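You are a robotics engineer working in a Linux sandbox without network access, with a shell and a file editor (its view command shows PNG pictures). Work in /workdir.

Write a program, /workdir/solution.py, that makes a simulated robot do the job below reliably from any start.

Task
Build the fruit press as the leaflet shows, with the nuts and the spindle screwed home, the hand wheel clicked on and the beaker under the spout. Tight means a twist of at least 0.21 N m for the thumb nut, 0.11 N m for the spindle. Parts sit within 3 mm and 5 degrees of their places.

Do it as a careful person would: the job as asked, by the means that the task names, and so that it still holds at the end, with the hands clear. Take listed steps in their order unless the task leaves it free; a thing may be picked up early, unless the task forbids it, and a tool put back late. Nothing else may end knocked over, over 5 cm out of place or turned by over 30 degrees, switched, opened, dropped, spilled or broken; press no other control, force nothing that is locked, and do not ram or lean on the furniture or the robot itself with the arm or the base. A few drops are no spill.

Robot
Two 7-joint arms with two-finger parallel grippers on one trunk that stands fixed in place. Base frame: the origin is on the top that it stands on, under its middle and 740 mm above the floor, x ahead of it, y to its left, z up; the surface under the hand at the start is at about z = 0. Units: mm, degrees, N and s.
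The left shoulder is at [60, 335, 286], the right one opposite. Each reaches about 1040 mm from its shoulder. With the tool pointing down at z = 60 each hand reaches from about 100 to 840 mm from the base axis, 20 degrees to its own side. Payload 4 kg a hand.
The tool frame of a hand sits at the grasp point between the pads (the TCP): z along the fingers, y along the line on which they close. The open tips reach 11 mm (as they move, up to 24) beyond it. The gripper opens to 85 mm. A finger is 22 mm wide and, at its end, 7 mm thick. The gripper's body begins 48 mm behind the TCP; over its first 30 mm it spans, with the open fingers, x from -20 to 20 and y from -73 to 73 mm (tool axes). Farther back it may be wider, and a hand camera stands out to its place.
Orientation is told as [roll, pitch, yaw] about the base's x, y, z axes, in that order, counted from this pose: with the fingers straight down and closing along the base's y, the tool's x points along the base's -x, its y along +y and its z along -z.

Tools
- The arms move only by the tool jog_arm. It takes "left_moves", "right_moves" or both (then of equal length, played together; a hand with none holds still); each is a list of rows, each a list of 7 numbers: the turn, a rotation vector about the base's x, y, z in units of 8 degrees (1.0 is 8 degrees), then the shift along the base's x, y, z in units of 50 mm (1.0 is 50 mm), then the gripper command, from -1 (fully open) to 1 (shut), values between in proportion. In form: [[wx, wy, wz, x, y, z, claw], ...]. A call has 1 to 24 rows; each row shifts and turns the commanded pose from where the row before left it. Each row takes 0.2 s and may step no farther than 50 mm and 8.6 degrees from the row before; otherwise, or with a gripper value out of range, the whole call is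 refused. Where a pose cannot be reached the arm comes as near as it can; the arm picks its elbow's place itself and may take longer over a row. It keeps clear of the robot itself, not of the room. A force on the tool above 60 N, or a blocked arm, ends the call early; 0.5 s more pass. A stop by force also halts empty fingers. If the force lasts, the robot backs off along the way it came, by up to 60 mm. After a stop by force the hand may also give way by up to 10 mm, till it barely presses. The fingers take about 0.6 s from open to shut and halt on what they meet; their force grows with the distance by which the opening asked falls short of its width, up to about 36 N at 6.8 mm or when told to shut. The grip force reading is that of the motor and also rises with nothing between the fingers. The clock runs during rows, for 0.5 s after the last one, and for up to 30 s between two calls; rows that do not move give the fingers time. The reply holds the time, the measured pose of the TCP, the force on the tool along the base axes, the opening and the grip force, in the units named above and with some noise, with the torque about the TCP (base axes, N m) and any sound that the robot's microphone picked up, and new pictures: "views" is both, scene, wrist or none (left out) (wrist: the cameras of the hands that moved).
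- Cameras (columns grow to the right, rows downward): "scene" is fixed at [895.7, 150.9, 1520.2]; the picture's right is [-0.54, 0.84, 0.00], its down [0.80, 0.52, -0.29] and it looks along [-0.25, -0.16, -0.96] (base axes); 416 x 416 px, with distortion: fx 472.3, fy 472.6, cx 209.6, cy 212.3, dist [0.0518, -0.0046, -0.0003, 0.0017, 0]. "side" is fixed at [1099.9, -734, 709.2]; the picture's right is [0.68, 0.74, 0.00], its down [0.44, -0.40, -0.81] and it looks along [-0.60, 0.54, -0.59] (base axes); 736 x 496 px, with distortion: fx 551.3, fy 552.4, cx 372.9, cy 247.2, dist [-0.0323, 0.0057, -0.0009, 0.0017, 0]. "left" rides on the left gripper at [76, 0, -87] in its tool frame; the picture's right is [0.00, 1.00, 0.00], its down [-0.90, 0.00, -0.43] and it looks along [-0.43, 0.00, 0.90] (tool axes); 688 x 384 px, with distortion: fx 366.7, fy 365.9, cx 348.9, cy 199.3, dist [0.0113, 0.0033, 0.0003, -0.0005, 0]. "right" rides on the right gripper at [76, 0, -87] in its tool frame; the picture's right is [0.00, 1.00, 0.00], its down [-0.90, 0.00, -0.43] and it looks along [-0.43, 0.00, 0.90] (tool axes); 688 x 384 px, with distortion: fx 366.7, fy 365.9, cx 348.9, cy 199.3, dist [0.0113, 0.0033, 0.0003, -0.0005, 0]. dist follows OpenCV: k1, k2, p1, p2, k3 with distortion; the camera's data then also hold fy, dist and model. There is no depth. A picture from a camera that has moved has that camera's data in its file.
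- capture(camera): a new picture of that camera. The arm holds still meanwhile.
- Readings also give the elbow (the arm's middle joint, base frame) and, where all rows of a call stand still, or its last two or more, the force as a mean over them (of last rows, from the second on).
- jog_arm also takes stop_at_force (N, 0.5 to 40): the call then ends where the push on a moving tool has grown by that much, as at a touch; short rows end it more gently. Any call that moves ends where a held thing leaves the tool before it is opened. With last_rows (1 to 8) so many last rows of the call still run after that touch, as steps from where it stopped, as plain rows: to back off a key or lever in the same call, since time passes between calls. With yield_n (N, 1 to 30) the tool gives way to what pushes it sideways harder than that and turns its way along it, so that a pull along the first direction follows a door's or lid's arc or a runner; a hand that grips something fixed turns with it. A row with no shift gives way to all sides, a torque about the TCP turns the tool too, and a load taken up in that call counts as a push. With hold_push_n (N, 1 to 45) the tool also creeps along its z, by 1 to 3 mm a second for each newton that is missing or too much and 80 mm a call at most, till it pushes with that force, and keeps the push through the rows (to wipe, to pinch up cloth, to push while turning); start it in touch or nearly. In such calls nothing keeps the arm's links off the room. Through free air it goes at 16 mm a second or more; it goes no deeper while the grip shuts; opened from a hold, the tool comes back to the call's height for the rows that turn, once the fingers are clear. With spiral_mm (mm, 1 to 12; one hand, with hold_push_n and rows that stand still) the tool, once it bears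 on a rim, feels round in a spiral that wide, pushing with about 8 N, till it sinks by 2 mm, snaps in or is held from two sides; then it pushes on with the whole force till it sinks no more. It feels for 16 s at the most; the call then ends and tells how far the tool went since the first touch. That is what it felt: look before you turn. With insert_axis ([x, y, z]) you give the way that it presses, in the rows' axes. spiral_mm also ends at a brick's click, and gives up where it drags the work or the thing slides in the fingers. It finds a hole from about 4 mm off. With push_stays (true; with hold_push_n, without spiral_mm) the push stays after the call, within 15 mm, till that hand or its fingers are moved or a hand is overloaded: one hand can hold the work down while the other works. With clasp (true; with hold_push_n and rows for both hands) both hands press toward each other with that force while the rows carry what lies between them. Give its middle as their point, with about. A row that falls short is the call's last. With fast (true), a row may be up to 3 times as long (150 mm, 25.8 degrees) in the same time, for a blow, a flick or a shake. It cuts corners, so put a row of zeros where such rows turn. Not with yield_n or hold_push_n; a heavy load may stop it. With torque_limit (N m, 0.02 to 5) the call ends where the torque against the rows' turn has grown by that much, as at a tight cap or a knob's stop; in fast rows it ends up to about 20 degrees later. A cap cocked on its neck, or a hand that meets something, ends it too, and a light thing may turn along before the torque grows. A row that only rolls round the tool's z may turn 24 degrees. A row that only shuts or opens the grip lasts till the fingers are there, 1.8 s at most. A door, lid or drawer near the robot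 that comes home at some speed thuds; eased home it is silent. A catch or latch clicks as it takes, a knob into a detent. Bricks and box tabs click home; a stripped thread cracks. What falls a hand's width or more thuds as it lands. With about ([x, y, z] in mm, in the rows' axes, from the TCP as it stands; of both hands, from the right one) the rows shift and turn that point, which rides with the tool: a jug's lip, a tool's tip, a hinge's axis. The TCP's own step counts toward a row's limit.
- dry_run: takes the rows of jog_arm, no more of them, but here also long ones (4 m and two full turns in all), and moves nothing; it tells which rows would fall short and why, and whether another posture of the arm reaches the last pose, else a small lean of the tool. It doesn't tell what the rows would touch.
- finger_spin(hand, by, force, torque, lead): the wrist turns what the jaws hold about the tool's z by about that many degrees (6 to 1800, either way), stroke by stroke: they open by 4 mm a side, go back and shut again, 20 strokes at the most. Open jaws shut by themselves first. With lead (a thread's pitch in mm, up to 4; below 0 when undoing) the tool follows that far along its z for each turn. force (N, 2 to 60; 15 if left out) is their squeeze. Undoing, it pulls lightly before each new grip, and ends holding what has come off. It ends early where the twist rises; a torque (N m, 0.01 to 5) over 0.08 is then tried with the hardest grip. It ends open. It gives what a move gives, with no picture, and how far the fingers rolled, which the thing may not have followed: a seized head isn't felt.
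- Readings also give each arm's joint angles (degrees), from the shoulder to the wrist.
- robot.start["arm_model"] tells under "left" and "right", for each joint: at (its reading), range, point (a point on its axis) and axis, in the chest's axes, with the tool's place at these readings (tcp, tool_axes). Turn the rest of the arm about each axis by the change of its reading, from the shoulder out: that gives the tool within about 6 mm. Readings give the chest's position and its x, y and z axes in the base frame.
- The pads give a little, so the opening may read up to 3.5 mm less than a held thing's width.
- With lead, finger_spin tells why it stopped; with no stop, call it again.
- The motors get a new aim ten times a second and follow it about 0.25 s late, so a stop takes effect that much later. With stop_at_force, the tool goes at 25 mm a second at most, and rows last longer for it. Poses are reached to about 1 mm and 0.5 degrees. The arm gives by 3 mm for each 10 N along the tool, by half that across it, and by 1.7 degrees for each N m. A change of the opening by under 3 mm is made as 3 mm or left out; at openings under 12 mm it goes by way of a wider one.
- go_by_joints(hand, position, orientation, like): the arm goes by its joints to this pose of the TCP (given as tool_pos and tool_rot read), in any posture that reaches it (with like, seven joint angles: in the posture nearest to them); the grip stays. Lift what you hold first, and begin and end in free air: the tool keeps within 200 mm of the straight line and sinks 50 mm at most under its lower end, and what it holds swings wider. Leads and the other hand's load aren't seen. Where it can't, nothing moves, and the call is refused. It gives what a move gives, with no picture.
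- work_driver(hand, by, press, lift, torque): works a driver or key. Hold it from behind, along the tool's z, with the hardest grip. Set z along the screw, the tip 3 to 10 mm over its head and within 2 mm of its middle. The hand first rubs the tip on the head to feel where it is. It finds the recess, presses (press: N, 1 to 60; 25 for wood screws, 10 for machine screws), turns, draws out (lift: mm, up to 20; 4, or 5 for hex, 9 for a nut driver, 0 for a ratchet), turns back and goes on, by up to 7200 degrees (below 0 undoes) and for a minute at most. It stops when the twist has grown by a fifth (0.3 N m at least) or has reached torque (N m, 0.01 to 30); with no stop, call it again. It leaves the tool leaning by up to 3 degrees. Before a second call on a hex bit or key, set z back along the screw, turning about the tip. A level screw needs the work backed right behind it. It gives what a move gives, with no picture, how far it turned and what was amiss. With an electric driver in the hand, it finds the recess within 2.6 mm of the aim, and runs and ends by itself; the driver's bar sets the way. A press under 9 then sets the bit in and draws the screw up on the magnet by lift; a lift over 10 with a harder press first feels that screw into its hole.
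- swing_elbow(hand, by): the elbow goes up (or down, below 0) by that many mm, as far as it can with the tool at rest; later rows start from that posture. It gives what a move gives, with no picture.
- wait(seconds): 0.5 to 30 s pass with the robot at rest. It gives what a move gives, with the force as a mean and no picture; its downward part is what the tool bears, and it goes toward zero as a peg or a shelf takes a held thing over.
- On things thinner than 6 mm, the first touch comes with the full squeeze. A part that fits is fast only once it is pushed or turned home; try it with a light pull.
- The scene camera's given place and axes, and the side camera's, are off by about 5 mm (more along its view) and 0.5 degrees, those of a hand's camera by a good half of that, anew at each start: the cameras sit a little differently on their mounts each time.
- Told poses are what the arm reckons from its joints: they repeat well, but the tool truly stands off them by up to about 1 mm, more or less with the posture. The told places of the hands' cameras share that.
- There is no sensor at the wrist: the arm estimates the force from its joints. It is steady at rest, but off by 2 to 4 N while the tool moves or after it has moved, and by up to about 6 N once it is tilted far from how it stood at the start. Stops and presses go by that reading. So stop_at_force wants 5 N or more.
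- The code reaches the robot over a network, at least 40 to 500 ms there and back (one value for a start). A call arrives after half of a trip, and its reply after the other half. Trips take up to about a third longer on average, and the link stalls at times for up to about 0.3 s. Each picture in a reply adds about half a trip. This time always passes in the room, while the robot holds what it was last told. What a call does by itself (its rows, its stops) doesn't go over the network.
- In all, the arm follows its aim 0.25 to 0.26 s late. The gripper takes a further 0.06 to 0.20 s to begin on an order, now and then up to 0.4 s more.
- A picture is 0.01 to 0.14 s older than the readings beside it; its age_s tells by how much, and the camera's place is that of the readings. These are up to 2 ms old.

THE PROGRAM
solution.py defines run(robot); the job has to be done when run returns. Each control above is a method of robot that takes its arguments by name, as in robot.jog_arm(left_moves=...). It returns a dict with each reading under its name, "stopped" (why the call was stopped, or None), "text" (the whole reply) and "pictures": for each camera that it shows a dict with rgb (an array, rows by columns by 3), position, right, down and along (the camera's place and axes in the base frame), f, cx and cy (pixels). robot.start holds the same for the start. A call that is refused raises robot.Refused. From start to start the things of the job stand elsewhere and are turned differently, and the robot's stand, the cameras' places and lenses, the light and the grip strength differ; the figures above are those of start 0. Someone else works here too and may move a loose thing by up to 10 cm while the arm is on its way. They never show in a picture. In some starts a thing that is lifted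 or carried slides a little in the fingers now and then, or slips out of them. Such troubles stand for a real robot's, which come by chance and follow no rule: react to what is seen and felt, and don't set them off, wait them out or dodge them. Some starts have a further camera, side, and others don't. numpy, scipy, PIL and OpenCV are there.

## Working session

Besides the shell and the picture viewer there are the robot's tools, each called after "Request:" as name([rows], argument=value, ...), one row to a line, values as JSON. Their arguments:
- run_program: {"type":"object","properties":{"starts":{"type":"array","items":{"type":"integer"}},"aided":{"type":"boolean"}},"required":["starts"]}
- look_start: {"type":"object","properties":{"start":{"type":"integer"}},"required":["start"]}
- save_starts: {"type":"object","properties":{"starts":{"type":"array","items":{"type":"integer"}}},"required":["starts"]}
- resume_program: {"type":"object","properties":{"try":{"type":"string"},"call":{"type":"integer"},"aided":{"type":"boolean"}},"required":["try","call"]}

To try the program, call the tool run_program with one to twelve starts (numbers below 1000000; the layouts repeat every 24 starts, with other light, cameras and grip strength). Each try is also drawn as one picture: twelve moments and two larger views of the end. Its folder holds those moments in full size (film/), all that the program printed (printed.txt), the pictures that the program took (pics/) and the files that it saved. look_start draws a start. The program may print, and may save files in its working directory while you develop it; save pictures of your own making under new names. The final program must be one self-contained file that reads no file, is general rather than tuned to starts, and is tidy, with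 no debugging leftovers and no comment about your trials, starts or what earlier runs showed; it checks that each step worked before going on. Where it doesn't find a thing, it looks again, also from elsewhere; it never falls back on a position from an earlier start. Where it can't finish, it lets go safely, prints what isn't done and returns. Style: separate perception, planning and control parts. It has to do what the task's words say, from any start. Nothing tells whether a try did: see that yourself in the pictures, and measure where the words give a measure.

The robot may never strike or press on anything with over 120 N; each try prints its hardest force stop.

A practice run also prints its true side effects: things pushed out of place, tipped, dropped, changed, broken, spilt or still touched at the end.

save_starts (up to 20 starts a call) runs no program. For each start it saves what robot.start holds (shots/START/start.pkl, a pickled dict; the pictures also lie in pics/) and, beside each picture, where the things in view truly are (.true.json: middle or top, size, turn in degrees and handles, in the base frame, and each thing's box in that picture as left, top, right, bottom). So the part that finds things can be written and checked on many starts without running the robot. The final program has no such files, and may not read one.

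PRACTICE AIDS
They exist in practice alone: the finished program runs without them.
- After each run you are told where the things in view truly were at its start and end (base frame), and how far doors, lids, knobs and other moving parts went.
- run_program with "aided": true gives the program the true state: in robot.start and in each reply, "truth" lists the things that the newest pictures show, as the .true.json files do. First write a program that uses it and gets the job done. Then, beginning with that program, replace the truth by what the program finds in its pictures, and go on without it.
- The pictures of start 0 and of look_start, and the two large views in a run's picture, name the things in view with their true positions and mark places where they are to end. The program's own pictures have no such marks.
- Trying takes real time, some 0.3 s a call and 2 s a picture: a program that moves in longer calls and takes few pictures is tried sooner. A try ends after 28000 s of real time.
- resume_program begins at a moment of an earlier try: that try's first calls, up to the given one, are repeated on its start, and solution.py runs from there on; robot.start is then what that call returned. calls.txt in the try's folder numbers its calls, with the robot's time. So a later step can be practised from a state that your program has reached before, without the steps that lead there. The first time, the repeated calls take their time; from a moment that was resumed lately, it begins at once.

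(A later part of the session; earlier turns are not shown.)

```bash
cd /workdir/dev; cat src/40_planning.py src/50_control.py
```

```text
# ======================================================================================
# Planning: reach, clearance, grasps, viewpoints and routes.
# A stance is a tool pose as six numbers: its position, its lean about x and y, and its yaw,
# which counts on past a half turn so that the wrist is never asked to pass its stop.
# ======================================================================================

DOWN = np.array([0.0, 0.0, -1.0])


def pose_of(stance):
    return shift(*stance[:3]) @ turn(*stance[3:5]) @ turn(z=stance[5]) @ FINGERS_DOWN


class Limb:
    """The reach of an arm that works with its elbow up."""

    UPPER_ARM, FOREARM, WRIST = 421.0, 314.0, 309.5

    def __init__(self, shoulder):
        self.shoulder = np.array(shoulder, float)

    def elbow_and_wrist(self, tool):
        wrist = moved(tool, [0, 0, -self.WRIST])
        out = unit(wrist - self.shoulder)
        span = np.clip(norm(wrist - self.shoulder), 150, self.UPPER_ARM + self.FOREARM)
        along = (self.UPPER_ARM ** 2 - self.FOREARM ** 2 + span ** 2) / (2 * span)
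        up = unit(np.dot(DOWN, out) * out - DOWN)
        return self.shoulder + out * along + up * np.sqrt(max(self.UPPER_ARM ** 2 - along ** 2, 0)), wrist

    def posture(self, tool):
        """The span from shoulder to wrist, the wrist's bend, and its roll away from the far side."""
        elbow, wrist = self.elbow_and_wrist(tool)
        forearm = (wrist - elbow) @ tool[:3, :3]
        bend = angle_between(forearm, [0, 0, 1])
        level_roll = self.stance(tool)[5] - bearing(wrist - self.shoulder)
        roll = level_roll + wrapped(bearing(forearm) - level_roll) * ramp(bend, 15, 40)
        return norm(wrist - self.shoulder), bend, max(abs(roll), abs(level_roll))

    def strain(self, tool):
        """How awkward a pose is; infinite if it is out of reach."""
        span, bend, roll = self.posture(tool)
        if not 265 < span < 722 or bend > 112 or roll > 152:
            return np.inf
        return 1.5 * ramp(span, 695, 722) + ramp(bend, 25, 0) + (roll / 150) ** 2 + ramp(roll, 135, 152)

    def stance(self, tool, near=None):
        """The stance of a pose, with the yaw that lies nearest to a given one or to the far side."""
        lean = unit(np.cross(DOWN, tool[:3, 2])) * angle_between(DOWN, tool[:3, 2])
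        if near is None:
            near = bearing(moved(tool, [0, 0, -self.WRIST]) - self.shoulder)
        return np.r_[tool[:3, 3], lean[:2], near + wrapped(heading(turn(*-lean) @ tool) - near)]

    def outward_lean(self, point):
        return np.cross(DOWN, unit((point - self.shoulder) * [1, 1, 0]))[:2]

    def raised(self, stance, height):
        """A stance lifted to a height, and leaning outward as far as the reach demands."""
        stance = np.r_[stance[:2], max(stance[2], height), stance[3:]]
        for _ in range(20):
            span, bend, _ = self.posture(pose_of(stance))
            if span < 718 and bend < 110:
                break
            stance[3:5] += 2 * self.outward_lean(stance[:3])
        return stance


class Obstacles:
    """The table and the surfaces of the things on it."""

    FAR = 25.0

    def __init__(self, things):
        self.points = np.vstack([thing.skin for thing in things] + [np.zeros((0, 3))])

    def gap(self, shape, pose):
        """The room that is left round a shape at a pose, counted up to FAR."""
        local = moved(inverse(pose), self.points)
        local = local[((local > shape.corners.min(0) - self.FAR) & (local < shape.corners.max(0) + self.FAR)).all(1)]
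        gap = self.FAR
        for solid in shape.solids:
            near = local[((local - solid.middle) ** 2).sum(1) < (solid.radius + self.FAR) ** 2]
            gap = min(gap, solid.distance(near).min(initial=self.FAR))
        return gap

    def room(self, limb, tool, opening, load=None):
        """The room round the hand, its forearm and a load, which is a thing posed in the tool's frame."""
        hand = hand_shape(round(opening))
        elbow, wrist = limb.elbow_and_wrist(tool)
        tall = self.points[self.points[:, 2] > min(elbow[2], wrist[2]) - 90] - elbow
        share = np.clip(tall @ (wrist - elbow) / limb.FOREARM ** 2, 0, 1)
        forearm = norm(tall - share[:, None] * (wrist - elbow), axis=1).min(initial=np.inf) - 60
        room = min(self.gap(hand, tool), forearm, 3 * moved(tool, hand.corners)[:, 2].min())
        return room if load is None else min(room, self.gap(load.shape, tool @ load.pose))


def row_count(start, end, pace, turning=8.0):
    change = end - start
    return max(norm(change[:3]) / pace, (norm(change[3:5]) + abs(change[5])) / turning)


def plan_route(limb, start, goal, obstacles, opening, load=None):
    """Stances that lead up, across and down to a goal with room to spare, or None."""
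    def room(stance):
        return obstacles.room(limb, pose_of(stance), opening, load)

    def is_free(first, last, need):
        shares = np.linspace(0, 1, int(row_count(first, last, 12, 5)) + 2)
        return all(room(first + (last - first) * share) >= need for share in shares)

    leaving, arriving = (min(room(end) - 2, 8) for end in (start, goal))
    if is_free(start, goal, 18):
        return [goal]
    for need in (18, 8):
        for height in np.arange(max(start[2], goal[2]), 480, 25):
            up, over = limb.raised(start, height), limb.raised(goal, height)
            if is_free(up, over, need) and is_free(start, up, leaving) and is_free(over, goal, arriving):
                return [up, over, goal]
    return None


def plan_view(limb, target, distance, camera_bearing, obstacles, opening, obliquity=25.5):
    """A tool pose whose camera looks at a point, from about a bearing and so far off the vertical."""
    choices = []
    for yaw, lean in product(camera_bearing + np.arange(-180, 180, 15), (0, 8, 16, 25.5, 34, 42)):
        tool = pose_of(np.r_[0, 0, 0, lean * limb.outward_lean(target), yaw])
        camera = tool @ CAMERA_IN_TOOL
        tool[:3, 3] = target - distance * camera[:3, 2] - camera[:3, 3]
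        cost = (limb.strain(tool) + abs(yaw - camera_bearing) / 20 + lean / 40
                + abs(angle_between(camera[:3, 2], DOWN) - obliquity) / 10)
        if cost < np.inf:
            choices.append((cost, tool))
    choices.sort(key=lambda choice: choice[0])
    return next((tool for _, tool in choices if obstacles.room(limb, tool, opening) > 18), None)


@dataclass
class Transfer:
    cost: float
    grasp: Grasp
    pick: np.ndarray        # the part's pose where it is taken, turned to suit the grasp
    place: np.ndarray       # and its pose at the seat


def best_turn(limb, pose, period, grasp, obstacles, way_in):
    """Of the turns under which a part looks the same, the best for a grasp: its cost and the pose."""
    poses = [pose @ turn(z=angle) for angle in np.arange(0, 360, period or 15)]
    strains = [max(limb.strain(turned @ grasp.tool), limb.strain(shift(*way_in) @ turned @ grasp.tool))
               for turned in poses]
    best = np.inf, None
    for index in np.argsort(strains):
        if strains[index] >= best[0]:
            break
        tool = poses[index] @ grasp.tool
        room = min(obstacles.room(limb, shift(*np.multiply(way_in, share)) @ tool, grasp.width + grasp.spare)
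                   for share in (0, 0.15, 0.3, 0.6, 1))
        cost = strains[index] + 3 * ramp(room, 7, 1)
        if room > 1 and cost < best[0]:
            best = cost, poses[index]
    return best


def plan_transfer(limb, part, seat, obstacles, way_in):
    """The best way for an arm to take a part to a seat, or None."""
    kind = KINDS[part.name]
    best = None
    for grasp in sorted(kind.grasps, key=lambda grasp: grasp.cost):
        if best and grasp.cost >= best.cost:
            break
        pick_cost, pick = best_turn(limb, part.pose, kind.period, grasp, obstacles, (0, 0, kind.lift))
        if pick is None:
            continue
        place_cost, place = best_turn(limb, seat, kind.period, grasp, obstacles, way_in)
        cost = grasp.cost + pick_cost + place_cost
        if cost < (best.cost if best else np.inf):
            best = Transfer(cost, grasp, pick, place)
    return best
# ======================================================================================
# Control: the arms' moves, grips and pictures.
# ======================================================================================

class Trouble(Exception):
    """A step did not go as it should."""


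class Link:
    """The robot and its latest readings."""

    def __init__(self, robot):
        self.robot = robot
        self.readings = dict(robot.start)

    def call(self, control, **arguments):
        try:
            reply = getattr(self.robot, control)(**arguments)
        except self.robot.Refused as refusal:
            raise Trouble(f"{control} was refused: {refusal}") from refusal
        self.readings.update(reply)
        return reply

    def picture(self, camera):
        return self.call("capture", camera=camera)["pictures"][camera]


class Arm:
    MAX_ROWS = 20

    def __init__(self, link, side):
        self.link, self.side = link, side
        self.sign = 1 if side == "left" else -1
        self.limb = Limb(np.add(link.readings["chest position"], [60, 335 * self.sign, 0]))
        self.mount = np.eye(4)
        self.calibrated = False
        self.asked = 85.0
        self.yaw = bearing(self.tool[:3, 3] - self.limb.shoulder) - self.sign * self.reading("joint angles")[6]
        self.load = None        # the held thing, posed in the tool's frame

    def reading(self, name):
        return np.array(self.link.readings[f"{self.side}_{name}"], float)

    @property
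    def tool(self):
        pose = shift(*self.reading("tool_pos"))
        pose[:3, :3] = Rotation.from_euler("xyz", self.reading("tool_rot"), degrees=True).as_matrix()
        return pose @ turn(y=180)

    @property
    def stance(self):
        return self.stance_of(self.tool)

    @property
    def opening(self):
        return float(self.reading("grip_width"))

    def stance_of(self, tool):
        """The stance of a pose near the present one."""
        return self.limb.stance(tool, self.yaw)

    def follow(self, poses, **options):
        """Goes through poses, one to a row. Returns why the arm was stopped, or None."""
        claw = 1 - 2 * self.asked / 85
        for first in range(0, len(poses), self.MAX_ROWS):
            chain = [self.tool] + poses[first:first + self.MAX_ROWS]
            steps = [step_between(a, b) for a, b in zip(chain, chain[1:])]
            rows = [[*(rotation / 8 * min(1, 8.5 / max(norm(rotation), 1e-9))),
                     *(offset / 50 * min(1, 49.5 / max(norm(offset), 1e-9))), claw] for offset, rotation in steps]
            moves = {f"{self.side}_moves": np.round(rows, 5).tolist()}
            stopped = self.link.call("jog_arm", **moves, **options)["stopped"]
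            for pose in chain[1:] if not stopped else [self.tool]:
                self.yaw = self.stance_of(pose)[5]
            if stopped:
                return stopped
        return None

    def glide(self, goal, pace=45.0, **options):
        """Goes straight to a stance, easing in and out. Returns why the arm was stopped, or None."""
        start = self.stance
        count = int(np.ceil(row_count(start, goal, pace) - 1e-6))
        ease = [1 / 3, 2 / 3] if pace > 10 and row_count(start, goal, 12, 3) > 1 else []
        speeds = np.array(ease + [1.0] * max(count - len(ease), 0 if ease else 1) + ease[::-1])
        shares = np.cumsum(speeds) / speeds.sum()
        return self.follow([pose_of(start + (goal - start) * share) for share in shares], **options)

    def move(self, tool, pace=45.0):
        """Goes straight to a nearby pose through free air."""
        stopped = self.glide(self.stance_of(tool), pace)
        if stopped:
            raise Trouble(f"the {self.side} arm was stopped: {stopped}")

    def feel(self, tool, force=7.0, pace=2.5):
        """Goes slowly toward a pose until it is there or touches. Returns whether it touched."""
        return self.glide(self.stance_of(tool), pace, stop_at_force=force) is not None

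    def settle(self, tool, tolerance=0.3):
        for _ in range(3):
            if norm(self.tool[:3, 3] - tool[:3, 3]) > tolerance:
                self.move(tool)

    def travel(self, tool, obstacles):
        """Goes to a pose by a route that keeps clear of the obstacles."""
        route = plan_route(self.limb, self.stance, self.limb.stance(tool), obstacles,
                           max(self.opening, self.asked), self.load)
        if route is None:
            raise Trouble(f"the {self.side} arm has no free route")
        for stance in route:
            stopped = row_count(self.stance, stance, 2, 1) > 1 and self.glide(stance)
            if stopped:
                raise Trouble(f"the {self.side} arm was stopped: {stopped}")

    def grip(self, opening):
        self.asked = float(np.clip(opening, 0, 85))
        self.follow([self.tool])

    def look(self):
        self.follow([self.tool], views="wrist")
        hand = Thing("hand", hand_shape(round(self.opening)), self.tool)
        return View(self.link.readings["pictures"][self.side], self.mount, hand)
```

```bash
cd /workdir/dev; cat src/60_job.py hooks.py build.py
```

```text
# ======================================================================================
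# The job: the leaflet's steps in their order.
# ======================================================================================

TABLE_AREA = 150, 900, -650, 800
LOOSE_THINGS = [("rack", FULL_RACK, 360), ("beam", BEAM, 180), ("black hoop", BLACK_HOOP, 180),
                ("brass hoop", BRASS_HOOP, 180), ("plunger", PLUNGER, 0), ("block", FULL_BLOCK, 90),
                ("beaker", BEAKER, 0), ("wheel", WHEEL, 60), ("nut", NUT, 0), ("nut", NUT, 0)]
THREADS = {"nut": (1.25, 0.30), "spindle": (3.0, 0.17)}


def around(point, reach):
    return point[0] - reach, point[0] + reach, point[1] - reach, point[1] + reach


class Job:
    def __init__(self, robot):
        self.link = Link(robot)
        self.arms = [Arm(self.link, side) for side in ("left", "right")]
        self.things = []
        self.base = None
        self.built = []
        self.riders = {}
        self.active = None

    def named(self, name):
        return [thing for thing in self.things if thing.name == name and thing not in self.built]

    def others(self, *things):
        return [thing for thing in self.things if thing not in things]

    def obstacles(self, *without):
        return Obstacles(self.others(*without))

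    def park(self, arm):
        arm.travel(pose_of(np.r_[arm.limb.shoulder[:2] + [330, 120 * arm.sign], 400, 0, 0, 0]), self.obstacles())

    def use(self, arm):
        if self.active not in (None, arm):
            self.park(self.active)
        self.active = arm

    def view_from(self, arm, target, distance, camera_bearing, obliquity=25.5):
        tool = plan_view(arm.limb, np.array(target), distance, camera_bearing, self.obstacles(),
                         max(arm.opening, arm.asked), obliquity)
        if tool is None:
            return None
        self.use(arm)
        arm.travel(tool, self.obstacles())
        return arm.look()

    def nearest_arm(self, point):
        return min(self.arms, key=lambda arm: norm(arm.limb.shoulder[:2] - point[:2]))

    def survey(self):
        for arm in self.arms:
            arm.glide(arm.limb.raised(arm.stance, 400))
            self.park(arm)
        base = Thing("base", BASE, np.eye(4))
        merit, pose = search([View(self.link.picture("scene"))], base, [], TABLE_AREA, 360)
        print("base", merit, pose[:2, 3], heading(pose))
        self.base = base.at(pose)
        self.things.append(self.base)
        views = []
        for y in (-280, 280):
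            target = moved(pose, [50, y, 0])
            views.append(self.view_from(self.nearest_arm(target), target, 560, heading(pose), 0))
        self.base.pose = search(views, base, [], around(pose[:2, 3], 60), 360)[1]
        area = around(self.base.middle, 520)
        area = (max(area[0], 150), min(area[1], 900), *area[2:])
        for name, shape, period in LOOSE_THINGS:
            thing = Thing(name, shape, np.eye(4))
            merit, pose = search(views, thing, self.things, area, period)
            print(name, round(merit, 2), pose[:2, 3].round(), round(heading(pose)))
            pose[2, 3] = 0
            self.things.append(thing.at(pose))
        for holder, shape, name, seats in ((self.named("rack")[0], RACK, "stave", RACK_SEATS),
                                           (self.named("block")[0], BLOCK, "spindle", [BLOCK_SEAT])):
            holder.shape = shape
            self.riders[holder] = [Thing(name, KINDS[name].shape, holder.pose @ seat) for seat in seats]
            self.things += self.riders[holder]

    def calibrate(self, arm):
        if arm.calibrated:
            return
        arm.grip(85)
        choices = [(self.base, 330, 80)] + [(t, 230, 0) for t in self.named("brass hoop") + self.named("black hoop")]
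        thing, distance, _ = min(choices, key=lambda c: abs(norm(c[0].middle[:2] - arm.limb.shoulder[:2]) - 450) - c[2])
        target = moved(thing.pose, [0, 0, min(thing.shape.middle[2], PLATE_TOP)])
        outward = bearing(target - arm.limb.shoulder)
        views = [self.view_from(arm, target, distance * scale, outward + roll, obliquity)
                 for roll, scale, obliquity in ((0, 1.5, 0), (45, 1, 25.5), (135, 1, 25.5), (-135, 1, 25.5), (-45, 1, 25.5))]
        arm.mount, thing.pose = calibrate([view for view in views if view], thing, self.others(thing))
        arm.calibrated = True

    def follow_up(self, view, things, spread):
        frame = centre_frame(things[0])
        found = fit([view], things, self.others(*things), frame, spread)
        if found.support > 0.35:
            for thing in things:
                thing.pose = found.motion @ thing.pose
        return found.support

    def holder_of(self, part):
        return next((holder for holder, riders in self.riders.items() if part in riders), None)

    def pick(self, arm, part, plan):
        kind, grasp = KINDS[part.name], plan.grasp
        part.pose = plan.pick
        self.use(arm)
        arm.asked = min(grasp.width + grasp.spare + 20, 85)
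        stance = arm.limb.stance(part.pose @ grasp.tool)
        lookout = pose_of(arm.limb.raised(stance, stance[2] + kind.look))
        arm.travel(lookout, self.obstacles())
        view = arm.look()
        holder = self.holder_of(part)
        spin = 3 if kind.period else 0
        if holder:
            self.follow_up(view, [holder] + self.riders[holder], (4, 4, 0.7, 0, 0, 2))
            self.follow_up(view, [part], (0.7, 1.5, 0.3, 0.3, 0.3, spin / 3))
        else:
            self.follow_up(view, [part], (5, 5, 0.7, 0, 0, spin))
        tool = part.pose @ grasp.tool
        arm.asked = grasp.width + grasp.spare
        above = shift(z=part.shape.corners[:, 2].max() - grasp.point[2] + 18) @ tool
        arm.move(above)
        arm.settle(above)
        if arm.feel(tool, 9, 4):
            print("touched on the way down")
        arm.settle(tool)
        arm.grip(0)
        print("grip", part.name, arm.opening)
        arm.load = part.at(inverse(arm.tool) @ part.pose)
        arm.load.pose[1, 3] = inverse(grasp.tool)[1, 3]
        if holder:
            self.riders[holder].remove(part)
        arm.move(shift(z=kind.lift) @ arm.tool, 8)

    def sight_load(self, arm, part, grasp, view):
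        part.pose = view.hand.pose @ arm.load.pose
        frame = view.hand.pose.copy()
        frame[:3, 3] = moved(part.pose, grasp.point)
        found = fit([view], [part], self.others(part), frame, (1.5, 0.3, 1.5, 0.3, 2, 0.5))
        part.pose = found.motion @ part.pose
        arm.load.pose = inverse(view.hand.pose) @ part.pose

    def place(self, arm, part, plan, host, entry, clear):
        seat = inverse(host[0].pose) @ plan.place

        def tool_at(height, out=0.0):
            return shift(z=height) @ host[0].pose @ shift(out) @ seat @ inverse(arm.load.pose)

        out = 24 if part.name == "beaker" else 0
        arm.travel(tool_at(clear, out), self.obstacles(part))
        view = arm.look()
        self.sight_load(arm, part, plan.grasp, view)
        self.follow_up(view, host, (1.5, 1.5, 0.5, 0, 0, 0.7))
        arm.move(tool_at(clear - 5, out))
        arm.move(tool_at(entry + 4, out), 20)
        if out:
            arm.feel(tool_at(4), 8, 4)
        arm.settle(tool_at(entry + 4))
        if entry > 30:
            arm.feel(tool_at(8), 8, 5)
        touched = arm.feel(tool_at(-2), 25 if part.name == "wheel" else 7, 2)
        short = (arm.tool @ arm.load.pose)[2, 3] - (host[0].pose @ seat)[2, 3]
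        print("placed", part.name, touched, round(short, 1))
        if part.name in THREADS:
            pitch, torque = THREADS[part.name]
            for _ in range(4):
                reply = self.link.call("finger_spin", hand=arm.side, by=1800, lead=pitch, torque=torque)
                if reply["stopped"] or "twist" in reply["text"]:
                    break
        part.pose = host[0].pose @ seat
        arm.load = None
        arm.grip(plan.grasp.width + plan.grasp.spare)
        if out:
            arm.move(shift(*moved(host[0].pose, [30, 0, 30]) - host[0].pose[:3, 3]) @ arm.tool, 10)
        else:
            arm.move(shift(z=clear if "hoop" in part.name else 30) @ arm.tool, 10)
        arm.glide(arm.limb.raised(arm.stance, (part.pose @ plan.grasp.tool)[2, 3] + KINDS[part.name].look))
        self.follow_up(arm.look(), [part], (1.5, 1.5, 1.5, 1, 1, 1 if KINDS[part.name].period else 0))

    def best_plan(self, parts, seats, arms=None, hover=None):
        plans = []
        for arm, part, seat in product(arms or self.arms, parts, seats):
            way_in = self.base.pose[:3, :3] @ [24, 0, 4] if part.name == "beaker" else (0, 0, hover or KINDS[part.name].hover)
            plan = plan_transfer(arm.limb, part, seat, self.obstacles(part), way_in)
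            if plan:
                plans.append((plan.cost + (0 if arm.calibrated else 2), arm, part, plan))
        return min(plans, key=lambda entry: entry[0])[1:] if plans else None

    def restage(self, builder, seat):
        rack = self.named("rack")[0]
        spots = [rack.pose @ spot for spot in RACK_SEATS]
        spots = [spot for spot in spots if all(norm(s.pose[:2, 3] - spot[:2, 3]) > 40 for s in self.named("stave"))]
        for spot in sorted(spots, key=lambda spot: norm(spot[:3, 3] - builder.limb.shoulder)):
            choice = (self.best_plan([Thing("stave", STAVE, spot)], [seat], [builder])
                      and self.best_plan(self.named("stave"), [spot], None, 32))
            if choice:
                arm, part, plan = choice
                self.calibrate(arm)
                print("PLAN", "relay", arm.side, round(plan.cost, 2), plan.grasp.width, plan.grasp.cost)
                self.pick(arm, part, plan)
                self.place(arm, part, plan, [rack] + self.riders[rack], TENON, 32)
                self.riders[rack].append(part)
                return

    def choose(self, name, seat, builder):
        for part in sorted(self.named(name), key=lambda part: -norm(part.middle - builder.limb.shoulder)):
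            choice = self.best_plan([part], [seat], [builder] if name == "stave" else None)
            if choice:
                return choice
        return None

    def install(self, name, seat):
        builder = self.nearest_arm(self.base.middle)
        self.calibrate(builder)
        choice = self.choose(name, self.base.pose @ seat, builder)
        if not choice and name == "stave":
            self.restage(builder, self.base.pose @ seat)
            choice = self.choose(name, self.base.pose @ seat, builder)
        if not choice:
            raise Trouble(f"no arm can take the {name} to its place")
        self.calibrate(choice[0])
        arm, part, plan = choice
        print("PLAN", name, arm.side, round(plan.cost, 2), plan.grasp.width, plan.grasp.cost)
        self.pick(arm, part, plan)
        self.place(arm, part, plan, [self.base] + self.built, KINDS[name].entry, KINDS[name].hover)
        self.built.append(part)

    def steps(self):
        return [("stave", seat) for seat in STAVE_SEATS] + [(n, s) for n, seats in SEATS.items() for s in seats]

    def run(self):
        if not self.things:
            self.survey()
        for name, seat in self.steps()[len(self.built):]:
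            self.install(name, seat)
        self.park(self.active)


def run(robot):
    Job(robot).run()
# ---- development hooks
import pickle, base64, traceback, time as _time
np.set_printoptions(suppress=True, precision=1, linewidth=200)
RESUME = None
STOP_AFTER = 99
_log = open('log.txt', 'w'); _n = [0]; _records = []; _print = print
def log(*a):
    _print(*a, file=_log); _log.flush()
def print(*a):
    log('##', *a)
    if not QUIET: _print(*a)
QUIET = True
_call = Link.call
def _hook_call(self, control, **kw):
    r = _call(self, control, **kw); _n[0] += 1
    side = kw.get('hand') or ('left' if 'left_moves' in kw else 'right' if 'right_moves' in kw else None)
    opt = {k: v for k, v in kw.items() if not k.endswith('moves')}
    if side:
        rows = kw.get(side + '_moves', [])
        log(f"{_n[0]} t{r['time_s']:.0f} {side[0]} {control[:3]}{len(rows)} {opt or ''} p{r[side+'_tool_pos']} r{r[side+'_tool_rot']} F{r[side+'_contact_force']} w{r[side+'_grip_width']} j7={r[side+'_joint angles'][6]:.0f}", r['stopped'] or '')
        extra = [l for l in r['text'].splitlines() if not l.startswith(('left_', 'right_', 'time_s', 'chest'))]
        if extra: log('      |', ' | '.join(extra)[:500])
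        if control != 'jog_arm' or set(opt) - {'views'}: log('      T', r[side + '_wrist_torque'])
    else: log(_n[0], control, opt)
    return r
Link.call = _hook_call
_vinit = View.__init__
def _hook_view(self, picture, *a, **k):
    _vinit(self, picture, *a, **k); self.number = _n[0]
    if self.hand: log('   cam in tool', (inverse(self.hand.pose) @ self.told)[:3, 3].round(2).tolist(), 'age', picture.get('age_s'))
View.__init__ = _hook_view
_names = {id(v): k for k, v in list(globals().items()) if isinstance(v, Shape)}
def _pack(t): return (t.name, _names.get(id(t.shape)), t.pose.copy())
_fit = fit
def fit(views, things, others, frame, spread, *a, **k):
    r = _fit(views, things, others, frame, spread, *a, **k)
    d = inverse(frame) @ r.motion @ frame
    rv = Rotation.from_matrix(d[:3, :3]).as_rotvec(degrees=True)
    log(f"   fit#{len(_records)} v{views[0].number} {things[0].name}x{len(things)} sup {r.support:.2f} ext {r.extent:.0f} d{d[:3,3]} {rv} -> {(r.motion@things[0].pose)[:3,3]} {heading(r.motion@things[0].pose):.1f}")
    _records.append(dict(views=[(v.number, v.told, v.pose, None if v.hand is None else (v.hand.pose, 2 * v.hand.shape.solids[-3].rings[0, 0, 1])) for v in views],
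                         things=[_pack(t) for t in things], others=[_pack(t) for t in others], frame=frame, spread=spread, motion=r.motion, support=r.support))
    return r
_cal = calibrate
def calibrate(*a):
    r = _cal(*a)
    if r: log('   MOUNT', np.round(r[0][:3, 3], 2).tolist(), np.round(Rotation.from_matrix(r[0][:3, :3]).as_rotvec(degrees=True), 2).tolist(), np.round(r[1][:2, 3], 2).tolist())
    return r
class _P(pickle.Pickler):
    def persistent_id(self, o):
        if isinstance(o, Shape): return _names[id(o)]
        if isinstance(o, Link): return 'link'
        if isinstance(o, type) and o.__name__ in ('Thing', 'Arm', 'Limb', 'Job', 'Part'): return o.__name__
def _state(job):
    ix = {t: i for i, t in enumerate(job.things)}
    return dict(things=[_pack(t) for t in job.things], base=ix[job.base], built=[ix[t] for t in job.built],
                riders={ix[h]: [ix[t] for t in r] for h, r in job.riders.items()}, active=job.arms.index(job.active) if job.active else None,
                arms=[(a.mount, a.calibrated, a.asked) for a in job.arms])
def _restore(job, s):
    job.things = T = [Thing(n, globals()[sh], p) for n, sh, p in s['things']]
    job.base = T[s['base']]; job.built = [T[i] for i in s['built']]; job.riders = {T[h]: [T[i] for i in r] for h, r in s['riders'].items()}
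    job.active = None if s['active'] is None else job.arms[s['active']]
    for a, (m, c, k) in zip(job.arms, s['arms']): a.mount, a.calibrated, a.asked = m, c, k
_states = {}
_install = Job.install
def _hook_install(self, name, *a):
    _states[_n[0]] = _state(self); log(f'==== step {len(self.built)} {name} at call {_n[0]}')
    if len(self.built) >= STOP_AFTER: raise SystemExit
    return _install(self, name, *a)
Job.install = _hook_install
def run(robot):
    job = Job(robot); t = _time.time()
    if RESUME:
        _n[0] = RESUME[0]; _restore(job, pickle.loads(base64.b64decode(RESUME[1])))
    try: job.run()
    except SystemExit: pass
    except Exception: log(traceback.format_exc()); _print(traceback.format_exc()[-600:])
    _print('built', len(job.built), 'calls', _n[0], 'real', round(_time.time() - t), 'cpu', round(_time.process_time()))
    pickle.dump(dict(records=_records, states=_states), open('dump.pkl', 'wb'))
"""build.py [final] [stop=N] [resume=RUN:CALL] [extra.py ...]"""
import glob,sys,pickle,base64
parts=[open(f).read().rstrip('\n') for f in sorted(glob.glob('/workdir/dev/src/[0-9]*.py'))]
if 'final' not in sys.argv:
    parts.append(open('/workdir/dev/hooks.py').read())
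    for a in sys.argv[1:]:
        if a.startswith('stop='): parts.append('STOP_AFTER='+a[5:])
        elif a.startswith('resume='):
            r,c=a[7:].split(':'); s=pickle.load(open(glob.glob(f'/workdir/runs/{r}*/dump.pkl')[0],'rb'))['states'][int(c)]
            parts.append('RESUME=(%s,%r)'%(c,base64.b64encode(pickle.dumps(s))))
        else: parts.append(open(a).read())
open('/workdir/solution.py','w').write('\n\n\n'.join(parts)+'\n')
compile(open('/workdir/solution.py').read(),'s','exec')
```

```bash
cd /workdir/dev; cat lib.py fake.py; python3 build.py; ls /workdir /workdir/runs
```

```text
import glob,json,pickle,sys,time,re,os
for _f in sorted(glob.glob('/workdir/dev/src/[0-9]*.py')): exec(compile(open(_f).read(),_f,'exec'))
np.set_printoptions(suppress=True,precision=2,linewidth=170)
def picture(f):
    f=f[:-4] if f.endswith('.png') else f
    p=json.load(open(f+'.json')); p['rgb']=cv2.imread(f+'.png')[...,::-1].copy(); return p
def load(f,mount=np.eye(4),opening=85):
    v=View(picture(f),mount)
    if 'left' in f or 'right' in f: v.hand=Thing('hand',hand_shape(opening),v.told@inverse(CAMERA_IN_TOOL))
    return v
def truth(folder):
    T={}
    for f in glob.glob(folder+'/000_*.true.json'):
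        d=json.load(open(f)); d=d if isinstance(d,list) else d.get('things',d)
        for t in d: T[(t['name'],tuple(t['centre']))]=t
    return list(T.values())
def wire(v,things,scale=2,box=None):
    """picture with the outlines that ray casting predicts"""
    h,w=v.rgb.shape[:2]; x0,y0,x1,y1=box or (0,0,w,h)
    U,V=np.meshgrid(np.arange(x0*scale,x1*scale),np.arange(y0*scale,y1*scale))
    px=np.c_[(U.ravel()+.5)/scale-.5,(V.ravel()+.5)/scale-.5]
    out=[v.cast(things,px[i:i+100000]) for i in range(0,len(px),100000)]
    d,n,m=(np.concatenate(x) for x in zip(*out)); d=d.reshape(U.shape); n=n.reshape(*U.shape,3); m=m.reshape(U.shape)
    e=np.zeros(U.shape,bool)
    e[:,1:]|=(m[:,1:]!=m[:,:-1])|((n[:,1:]*n[:,:-1]).sum(2)<.88)|(np.abs(d[:,1:]-d[:,:-1])>5)
    e[1:]|=(m[1:]!=m[:-1])|((n[1:]*n[:-1]).sum(2)<.88)|(np.abs(d[1:]-d[:-1])>5)
    im=cv2.resize(v.rgb[y0:y1,x0:x1,::-1],None,fx=scale,fy=scale,interpolation=cv2.INTER_CUBIC).clip(0,255).astype(np.uint8)
    im[e&((U+V)%4<2)]=(0,255,0)
    return im
def hcat(ims):
    h=max(i.shape[0] for i in ims)
    return np.hstack([np.pad(i,((0,h-i.shape[0]),(0,4),(0,0))) for i in ims])
def vcat(ims):
    w=max(i.shape[1] for i in ims)
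    return np.vstack([np.pad(i,((0,4),(0,w-i.shape[1]),(0,0))) for i in ims])
M21=nudge([-0.06,3.4,3.26,0.09,-0.25,0.11])
P21=shift(504,252.07)@turn(z=9.5)
def truth_things(items):
    out=[]
    for t in items:
        n,(x,y,z),a=t['name'],t['centre'],t.get('yaw',0) or 0
        if n=='fruit press base': out.append(Thing('base',BASE,shift(x,y)@turn(z=a-90)@shift(-28.5)))
        elif n=='stave': out.append(Thing('stave',STAVE,shift(x,y,z-51)@turn(z=a+90)))
        elif n=='cross beam': out.append(Thing('beam',BEAM,shift(x,y,z-10)@turn(z=a+90)))
        elif n=='black hoop': out.append(Thing(n,BLACK_HOOP,shift(x,y,z-8)@turn(z=a-90)))
        elif n=='brass hoop': out.append(Thing(n,BRASS_HOOP,shift(x,y,z-8)@turn(z=a-90)))
        elif n=='plunger': out.append(Thing(n,PLUNGER,shift(x,y,z-51)))
        elif n=='thumb nut': out.append(Thing('nut',NUT,shift(x,y,z-12)))
        elif n=='juice beaker': out.append(Thing('beaker',BEAKER,shift(x,y,z-24)))
    st=[t for t in out if t.name=='stave']
    if len(st)==8:
        c=np.mean([t.pose[:3,3] for t in st],0); out.append(Thing('rack',RACK,shift(c[0],c[1])@turn(z=heading(st[0].pose))))
    return out
def dots(o,scale=2,box=None,im=None):
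    v=o.view; h,w=v.rgb.shape[:2]
    if im is None: im=cv2.resize(v.rgb[...,::-1],None,fx=scale,fy=scale,interpolation=cv2.INTER_CUBIC).clip(0,255).astype(np.uint8)
    if len(o.points):
        off,tr=o.matches(np.zeros(len(o.points)),.8)
        for p,t in zip(o.pixels,tr/o.weights.clip(1e-6)):
            cv2.circle(im,tuple(int(round(x)) for x in (p+.5)*scale-.5),1,(0,255,0) if t>.4 else (255,0,255),-1)
    if box=='auto' and len(o.points):
        a=np.maximum(o.pixels.min(0)-15,0)*scale; b=(o.pixels.max(0)+15)*scale; im=im[int(a[1]):int(b[1]),int(a[0]):int(b[0])]
    return im
def pstr(T): return '(%.2f %.2f %.2f | %.2f %.2f %.2f)'%(*T[:3,3],*Rotation.from_matrix(T[:3,:3]).as_euler('xyz',degrees=True))
from scipy.spatial import cKDTree
def dimfit(make,p0,views,poses,others=None,sig=(1,1,1,.2,.2,.3),psig=3,rounds=4,first=(4,4,1,0,0,3),show=True):
    """fits the dimensions p0 (dict) of make(p) with a loose pose per view"""
    names=list(p0); p=np.array([p0[k] for k in names],float); start=p.copy()
    mk=lambda p: make(type('P',(),dict(zip(names,p))))
    lines=lambda sh:[np.vstack(x) for x in zip(*(s.lines() for s in sh.solids))]
    poses=[P.copy() for P in poses]; others=others or [[]]*len(views); sig=np.array(sig,float)
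    sh=mk(p)
    if first is not None:
        for i,v in enumerate(views): poses[i]=fit([v],[Thing('x',sh,poses[i])],others[i],poses[i]@shift(*sh.middle),first).motion@poses[i]
    pri=np.zeros((len(views),6))
    for rd in range(rounds):
        sh=mk(p); S,E=lines(sh); L=norm(E-S,axis=1); cnt=np.maximum(np.round(L/2.5),1).astype(int)
        line=np.repeat(np.arange(len(S)),cnt); share=np.concatenate([(np.arange(n)+.5)/n for n in cnt])[:,None]
        pts=S[line]*(1-share)+E[line]*share; tree=cKDTree(pts); D=[]
        for k in range(len(p)):
            q=p.copy(); q[k]+=.01; S2,E2=lines(mk(q)); D.append(((S2[line]*(1-share)+E2[line]*share)-pts)/.01)
        D=np.array(D); n=len(p)+6*len(views); J=[]; O=[]
        for i,v in enumerate(views):
            o=Outline(v,[Thing('x',sh,poses[i])],others[i],8); fr=poses[i]@shift(*sh.middle); r=o.rates(fr)
            idx=tree.query(moved(inverse(poses[i]),o.points))[1]
            j=np.zeros((len(idx),n)); j[:,:len(p)]=np.einsum('knd,nd->nk',D[:,idx],r[:,:3]); j[:,len(p)+6*i:len(p)+6*i+6]=r*sig
            J.append(j); O.append(o)
        x=np.zeros(n)
        for blur in ((3,2.5,2,1.5) if rd==0 else (2,1.5,1.2,1)) if rd<2 else (1.2,1,.8,.8):
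            A=np.diag(np.r_[np.full(len(p),1/psig**2),np.ones(n-len(p))]); b=np.r_[(start-p)/psig**2,-pri.ravel()]; sup=0;ext=0
            for o,j in zip(O,J):
                off,t=o.matches(j@x,blur); A=A+j.T@(j*t[:,None]); b=b+j.T@(off*t); sup+=t.sum(); ext+=o.weights.sum()
            x=np.linalg.solve(A,b)
        p=p+x[:len(p)]; d=x[len(p):].reshape(-1,6); pri+=d
        for i in range(len(views)):
            poses[i]=poses[i]@shift(*sh.middle)@nudge(d[i]*sig)@shift(*-sh.middle)
    sd=np.sqrt(np.diag(np.linalg.inv(A)))
    print('support %.2f'%(sup/ext),' '.join('%s=%.2f(%.2f)'%z for z in zip(names,p,sd)))
    if show:
        for P in poses: print('  ',pstr(P))
    return mk(p),poses
"""kinematic stand-in for the robot: checks the planning with true poses, no pictures"""
from lib import *
import lib
class Fake:
    class Refused(Exception): pass
    def __init__(s,st):
        s.start=pickle.load(open(f'/workdir/shots/{st}/start.pkl','rb')); s.r=dict(s.start); s.t=0; s.calls=0; s.job=None; s.worst=[0,0,0]
    def jog_arm(s,left_moves=None,right_moves=None,**k):
        side='left' if left_moves else 'right'; rows=left_moves or right_moves; arm=s.job.arms[side=='right']; T=arm.tool; roll=-arm.sign*s.r[side+'_joint angles'][6]
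        assert 1<=len(rows)<=24
        for r in rows:
            r=np.array(r); assert norm(r[:3])*8<=8.6 and norm(r[3:6])<=1
            p=T[:3,3]+r[3:6]*50; T=turn(*r[:3]*8)@T; T[:3,3]=p
            sp,b,_=arm.limb.posture(T); roll=roll+wrapped(arm.limb.stance(T)[5]-bearing(moved(T,[0,0,-309.5])-arm.limb.shoulder)-roll)
            if s.calls>8: s.worst=np.maximum(s.worst,[sp,b,abs(roll)])
        s.r[side+'_tool_pos']=list(T[:3,3]); s.r[side+'_tool_rot']=list(Rotation.from_matrix((T@turn(y=180))[:3,:3]).as_euler('xyz',degrees=True))
        s.r[side+'_joint angles']=[0]*6+[-arm.sign*roll]; s.r[side+'_grip_width']=max((1-rows[-1][6])*42.5,s.width if arm.asked<1 else 0)
        s.t+=.2*len(rows)+.8; s.calls+=1; s.r['stopped']=None; return s.r
    def finger_spin(s,**k): return dict(s.r,text='twist')
def trial(st):
    R=Fake(st); job=R.job=Job(R); T=truth_things(truth(f'/workdir/shots/{st}/pics')); R.width=10
    job.things=T; job.base=job.named('base')[0]; B=job.base.pose
    for n,sh,guess in(('wheel',WHEEL,(140,350)),('block',BLOCK,(0,390))):
        P=B@shift(*guess)
        for k in range(40):
            P=B@shift(guess[0]-8*k,guess[1]+3*k)
            if Obstacles(T).gap(sh,P)>20: break
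        T.append(Thing(n,sh,P))
    T.append(Thing('spindle',SPINDLE,T[-1].pose@BLOCK_SEAT)); job.riders={job.named('rack')[0]:job.named('stave'),job.named('block')[0]:job.named('spindle')}
    Arm.look=lambda a:type('V',(),dict(hand=Thing('h',None,a.tool)))
    lib.fit=lambda *a:Fit(np.eye(4),1,100,[]); lib.calibrate=lambda v,t,o:(out.append('cal%d:%s'%(len(v),t.name[:5])),(np.eye(4),t.pose))[1]
    out=[]; lib.print=lambda *a:out.append('%s%s%s%d'%(a[1][:2],a[2][0].upper(),'e' if a[4]==32 and a[1]!='beam' else '',round((a[5]-(a[4]==32 and a[1]!='beam'))*15))) if a[0]=='PLAN' else None
    rs=Job.pick
    def pk(self,arm,part,plan): R.width=plan.grasp.width; return rs(self,arm,part,plan)
    Job.pick=pk; t=time.time()
    try:
        for a in job.arms: a.glide(a.limb.raised(a.stance,400)); job.park(a)
        job.run()
    except Trouble as e: out.append('TROUBLE %s'%e)
    Job.pick=rs
    print(st,' '.join(out).replace(' .','.'),'| calls',R.calls,'t',round(R.t),np.round(R.worst),'cpu',round(time.time()-t),flush=True)
for st in sys.argv[1:]: trial(int(st))
/workdir:
dev
pics
runs
shots
solution.py
start0
tmp
tools_a.py
tools_b.py
tools_c.py
tools_d.py
tools_e.py

/workdir/runs:
003_start21
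004_start21
005_start21
006_start1
006_start2
006_start21
006_start4
```

Request:
run_program(starts=[21,3], aided=true)

```text
start 21: the program ran to its end; ended at 454 s after 249 calls; force stops 0; side effects: fp hoop low is still touched; picture: runs/007_start21/film.png
truly, at the start (base frame, mm): fruit press base middle [532.0, 257.0, 123.0], turned 100.0 degrees; stave middle [697.0, -153.0, 57.0], turned -93.0 degrees; stave middle [700.0, -102.0, 57.0], turned -93.0 degrees; stave middle [703.0, -50.0, 57.0], turned -93.0 degrees; stave middle [705.0, 2.0, 57.0], turned -93.0 degrees; stave middle [641.0, -151.0, 57.0], turned -93.0 degrees; stave middle [644.0, -99.0, 57.0], turned -93.0 degrees; stave middle [647.0, -47.0, 57.0], turned -93.0 degrees; stave middle [649.0, 5.0, 57.0], turned -93.0 degrees; black hoop middle [453.0, 497.0, 8.0], turned 98.0 degrees; brass hoop middle [504.0, 26.0, 8.0], turned 84.0 degrees; plunger middle [404.0, -104.0, 51.0], turned 98.0 degrees; cross beam middle [716.0, 513.0, 10.0], turned 85.0 degrees; juice beaker middle [731.0, 307.0, 24.0], turned 91.0 degrees; thumb nut middle [603.0, 472.0, 12.0], turned 95.0 degrees; thumb nut middle [577.0, 556.0, 12.0], turned 87.0 degrees
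truly, at the end (base frame, mm): fruit press base middle [532.0, 257.0, 123.0], turned 100.0 degrees; stave middle [512.0, 202.0, 127.0], turned -171.0 degrees; stave middle [495.0, 303.0, 127.0], turned 10.0 degrees; stave middle [453.0, 244.0, 127.0], turned 100.0 degrees; stave middle [544.0, 223.0, 127.0], turned -125.0 degrees; stave middle [554.0, 261.0, 127.0], turned -80.0 degrees; stave middle [533.0, 294.0, 127.0], turned -36.0 degrees; stave middle [462.0, 281.0, 127.0], turned 54.0 degrees; stave middle [474.0, 211.0, 127.0], turned 145.0 degrees; black hoop middle [453.0, 491.0, 8.0], turned 92.0 degrees; brass hoop middle [504.0, 26.0, 8.0], turned 84.0 degrees; plunger middle [404.0, -104.0, 51.0], turned 98.0 degrees; cross beam middle [716.0, 513.0, 10.0], turned 85.0 degrees; juice beaker middle [731.0, 307.0, 24.0], turned 91.0 degrees; thumb nut middle [603.0, 472.0, 12.0], turned 95.0 degrees; thumb nut middle [577.0, 556.0, 12.0], turned 87.0 degrees
~~~~~^^^^^^^^^^^^
  File "solution.py", line 1375, in _hook_install
    return _install(self, name, *a)
  File "solution.py", line 1289, in install
    self.pick(arm, part, plan)
    ~~~~~~~~~^^^^^^^^^^^^^^^^^
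  File "solution.py", line 1198, in pick
    arm.move(shift(z=kind.lift) @ arm.tool, 8)
    ~~~~~~~~^^^^^^^^^^^^^^^^^^^^^^^^^^^^^^^^^^
  File "solution.py", line 1030, in move
    raise Trouble(f"the {self.side} arm was stopped: {stopped}")
<run_path>.Trouble: the left arm was stopped: stopped in row 4 (left hand): the held thing left the tool; the commanded pose is now the measured one

built 8 calls 249 real 408 cpu 80

start 3: the program ran to its end; ended at 1351 s after 491 calls; force stops 0; side effects: none; picture: runs/007_start3/film.png
truly, at the start (base frame, mm): fruit press base middle [586.0, 242.0, 123.0], turned 91.0 degrees; stave middle [726.0, -104.0, 57.0], turned -95.0 degrees; stave middle [730.0, -52.0, 57.0], turned -95.0 degrees; stave middle [735.0, 0.0, 57.0], turned -95.0 degrees; stave middle [739.0, 52.0, 57.0], turned -95.0 degrees; stave middle [670.0, -99.0, 57.0], turned -95.0 degrees; stave middle [674.0, -47.0, 57.0], turned -95.0 degrees; stave middle [679.0, 5.0, 57.0], turned -95.0 degrees; stave middle [683.0, 57.0, 57.0], turned -95.0 degrees; black hoop middle [495.0, 447.0, 8.0], turned 89.0 degrees; brass hoop middle [481.0, 41.0, 8.0], turned 90.0 degrees; plunger middle [429.0, -110.0, 51.0], turned 103.0 degrees; cross beam middle [749.0, 542.0, 10.0], turned 87.0 degrees; juice beaker middle [737.0, 355.0, 24.0], turned 88.0 degrees; thumb nut middle [674.0, 433.0, 12.0], turned 106.0 degrees; thumb nut middle [630.0, 485.0, 12.0], turned 93.0 degrees
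truly, at the end (base frame, mm): fruit press base middle [587.0, 242.0, 123.0], turned 91.0 degrees; stave middle [558.0, 191.0, 127.0], turned -179.0 degrees; stave middle [556.0, 293.0, 127.0], turned 1.0 degrees; stave middle [608.0, 243.0, 127.0], turned -89.0 degrees; stave middle [522.0, 205.0, 127.0], turned 136.0 degrees; stave middle [506.0, 241.0, 127.0], turned 91.0 degrees; stave middle [592.0, 278.0, 127.0], turned -44.0 degrees; stave middle [594.0, 206.0, 127.0], turned -134.0 degrees; stave middle [520.0, 278.0, 127.0], turned 46.0 degrees; black hoop middle [557.0, 242.0, 118.0], turned 92.0 degrees; brass hoop middle [557.0, 242.0, 162.0], turned 92.0 degrees; plunger middle [555.0, 243.0, 141.0], turned 133.0 degrees; cross beam middle [556.0, 241.0, 225.0], turned 91.0 degrees; juice beaker middle [664.0, 244.0, 36.0], turned 0.0 degrees; thumb nut middle [559.0, 140.0, 247.0], turned 51.0 degrees; thumb nut middle [555.0, 344.0, 247.0], turned 59.0 degrees
built 17 calls 491 real 1518 cpu 103
```

View /workdir/runs/007_start3/film.png

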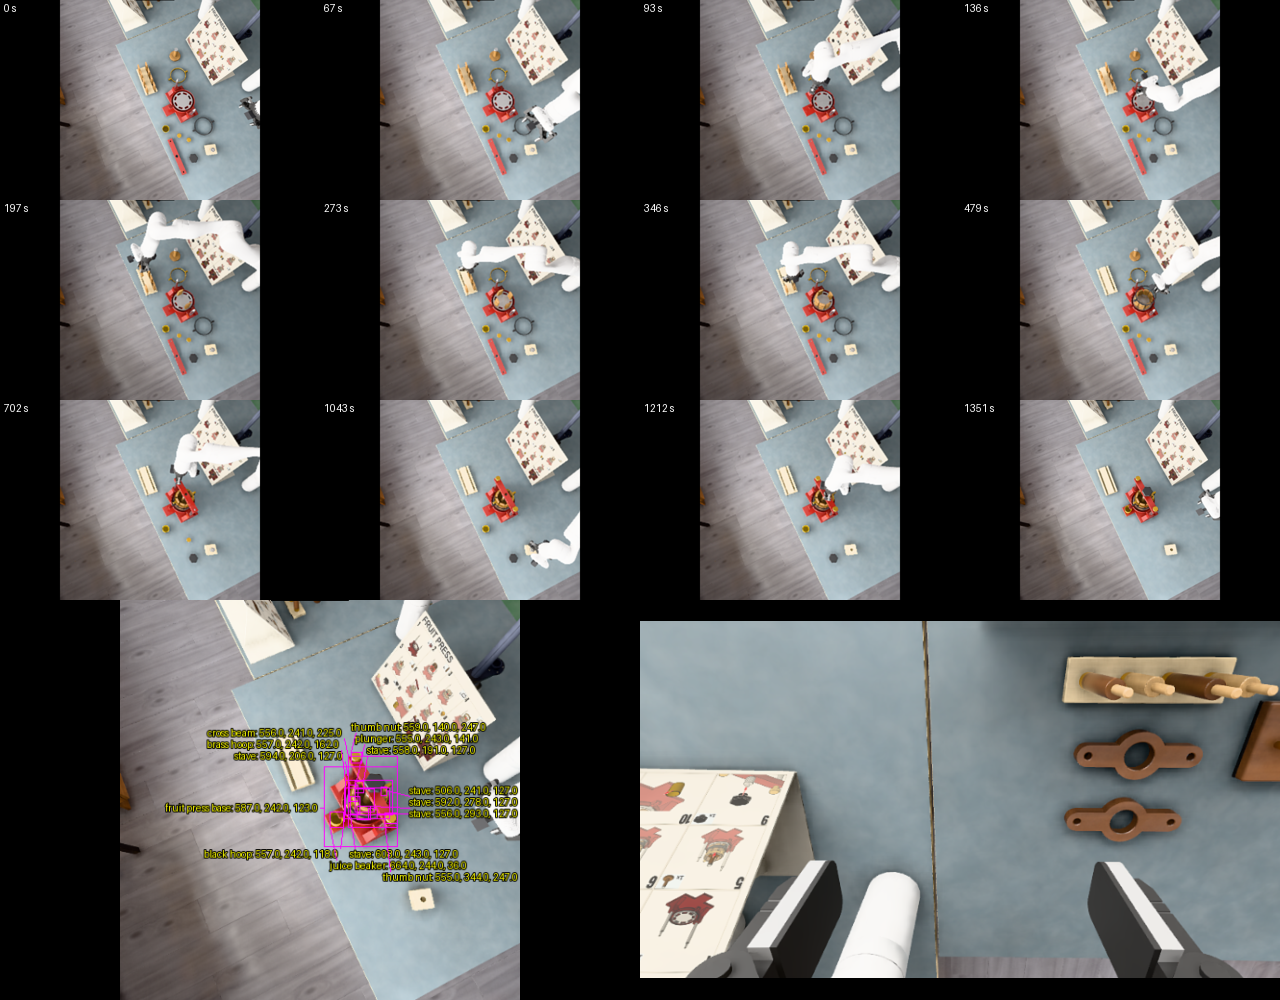

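```bash
cd /workdir/runs/007_start3; ls; ls film; grep -n "====\|##" log.txt | cut -c1-120
```

```text
calls.txt
dump.pkl
film
film.png
log.txt
pics
printed.txt
solution.py
00_0s.png
01_67s.png
02_93s.png
03_136s.png
04_197s.png
05_273s.png
06_346s.png
07_479s.png
08_702s.png
09_1043s.png
10_1212s.png
11_1351s.png
17:## base 0.8169888705796209 [568.8 251. ] 1.3480845482568125
42:## rack 0.71 [708. -24.] -5
49:## beam 0.89 [747. 541.] 177
54:## black hoop 0.64 [491. 446.] 0
56:## brass hoop 0.85 [484.  41.] -180
59:## plunger 0.72 [ 429. -109.] 0
64:## block 0.7 [532. 597.] 73
67:## beaker 0.78 [735. 355.] 0
72:## wheel 0.69 [658. 597.] 37
77:## nut 0.85 [629. 483.] 0
80:## nut 0.8 [674. 431.] 0
81:==== step 0 stave at call 12
122:## PLAN stave left 3.93 32 3.0
149:## grip stave 31.6
176:## placed stave True 9.6
187:==== step 1 stave at call 50
188:## PLAN stave left 3.31 32 2.333333333333333
219:## grip stave 31.6
246:## placed stave False -1.2
257:==== step 2 stave at call 78
258:## PLAN stave left 2.7 32 2.333333333333333
279:## grip stave 31.6
304:## placed stave False -1.2
315:==== step 3 stave at call 100
316:## PLAN stave left 3.26 10 1.2
345:## grip stave 9.9
370:## placed stave False -0.1
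381:==== step 4 stave at call 126
382:## PLAN stave left 2.42 10 0.8
415:## grip stave 9.9
442:## placed stave False -0.3
453:==== step 5 stave at call 155
454:## PLAN stave left 1.67 10 0.4
479:## grip stave 9.9
506:## placed stave False -1.0
517:==== step 6 stave at call 180
518:## PLAN stave left 0.63 10 0.0
545:## grip stave 9.9
574:## placed stave False 0.9
585:==== step 7 stave at call 207
586:## PLAN relay left 1.85 32 1.6666666666666665
615:## grip stave 31.6
638:## placed stave False -0.3
649:## PLAN stave left 0.93 10 0.4
676:## grip stave 9.9
705:## placed stave False 1.6
716:==== step 8 black hoop at call 259
717:## PLAN black hoop left 0.89 12 0.4
737:## grip black hoop 12.1
767:## placed black hoop True 4.4
778:==== step 9 brass hoop at call 283
779:## PLAN brass hoop left 0.51 12 0.4
801:## grip brass hoop 12.1
828:## placed brass hoop True 2.6
839:==== step 10 plunger at call 307
840:## PLAN plunger left 0.0 26 0.0
856:## grip plunger 26.4
886:## placed plunger True 4.2
897:==== step 11 beam at call 329
898:## PLAN beam left 1.78 32 1.0666666666666667
926:## grip beam 31.9
951:## placed beam True 0.2
962:==== step 12 nut at call 355
963:## PLAN nut left 0.0 30 0.0
985:## grip nut 29.4
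1010:## placed nut True 5.1
1030:==== step 13 nut at call 381
1031:## PLAN nut left 0.0 30 0.0
1053:## grip nut 29.1
1074:## placed nut True 5.5
1094:==== step 14 spindle at call 405
1095:## PLAN spindle left 0.56 28 0.0
1124:## grip spindle 27.9
1154:## placed spindle True 10.4
1174:==== step 15 wheel at call 436
1175:## PLAN wheel left 0.02 52.6 0.0
1205:## grip wheel 57.4
1226:## placed wheel False 2.8
1237:==== step 16 beaker at call 461
1238:## PLAN beaker left 5.11 45.5 0.8666666666666667
1266:## grip beaker 44.3
1296:## placed beaker False 1.1
```

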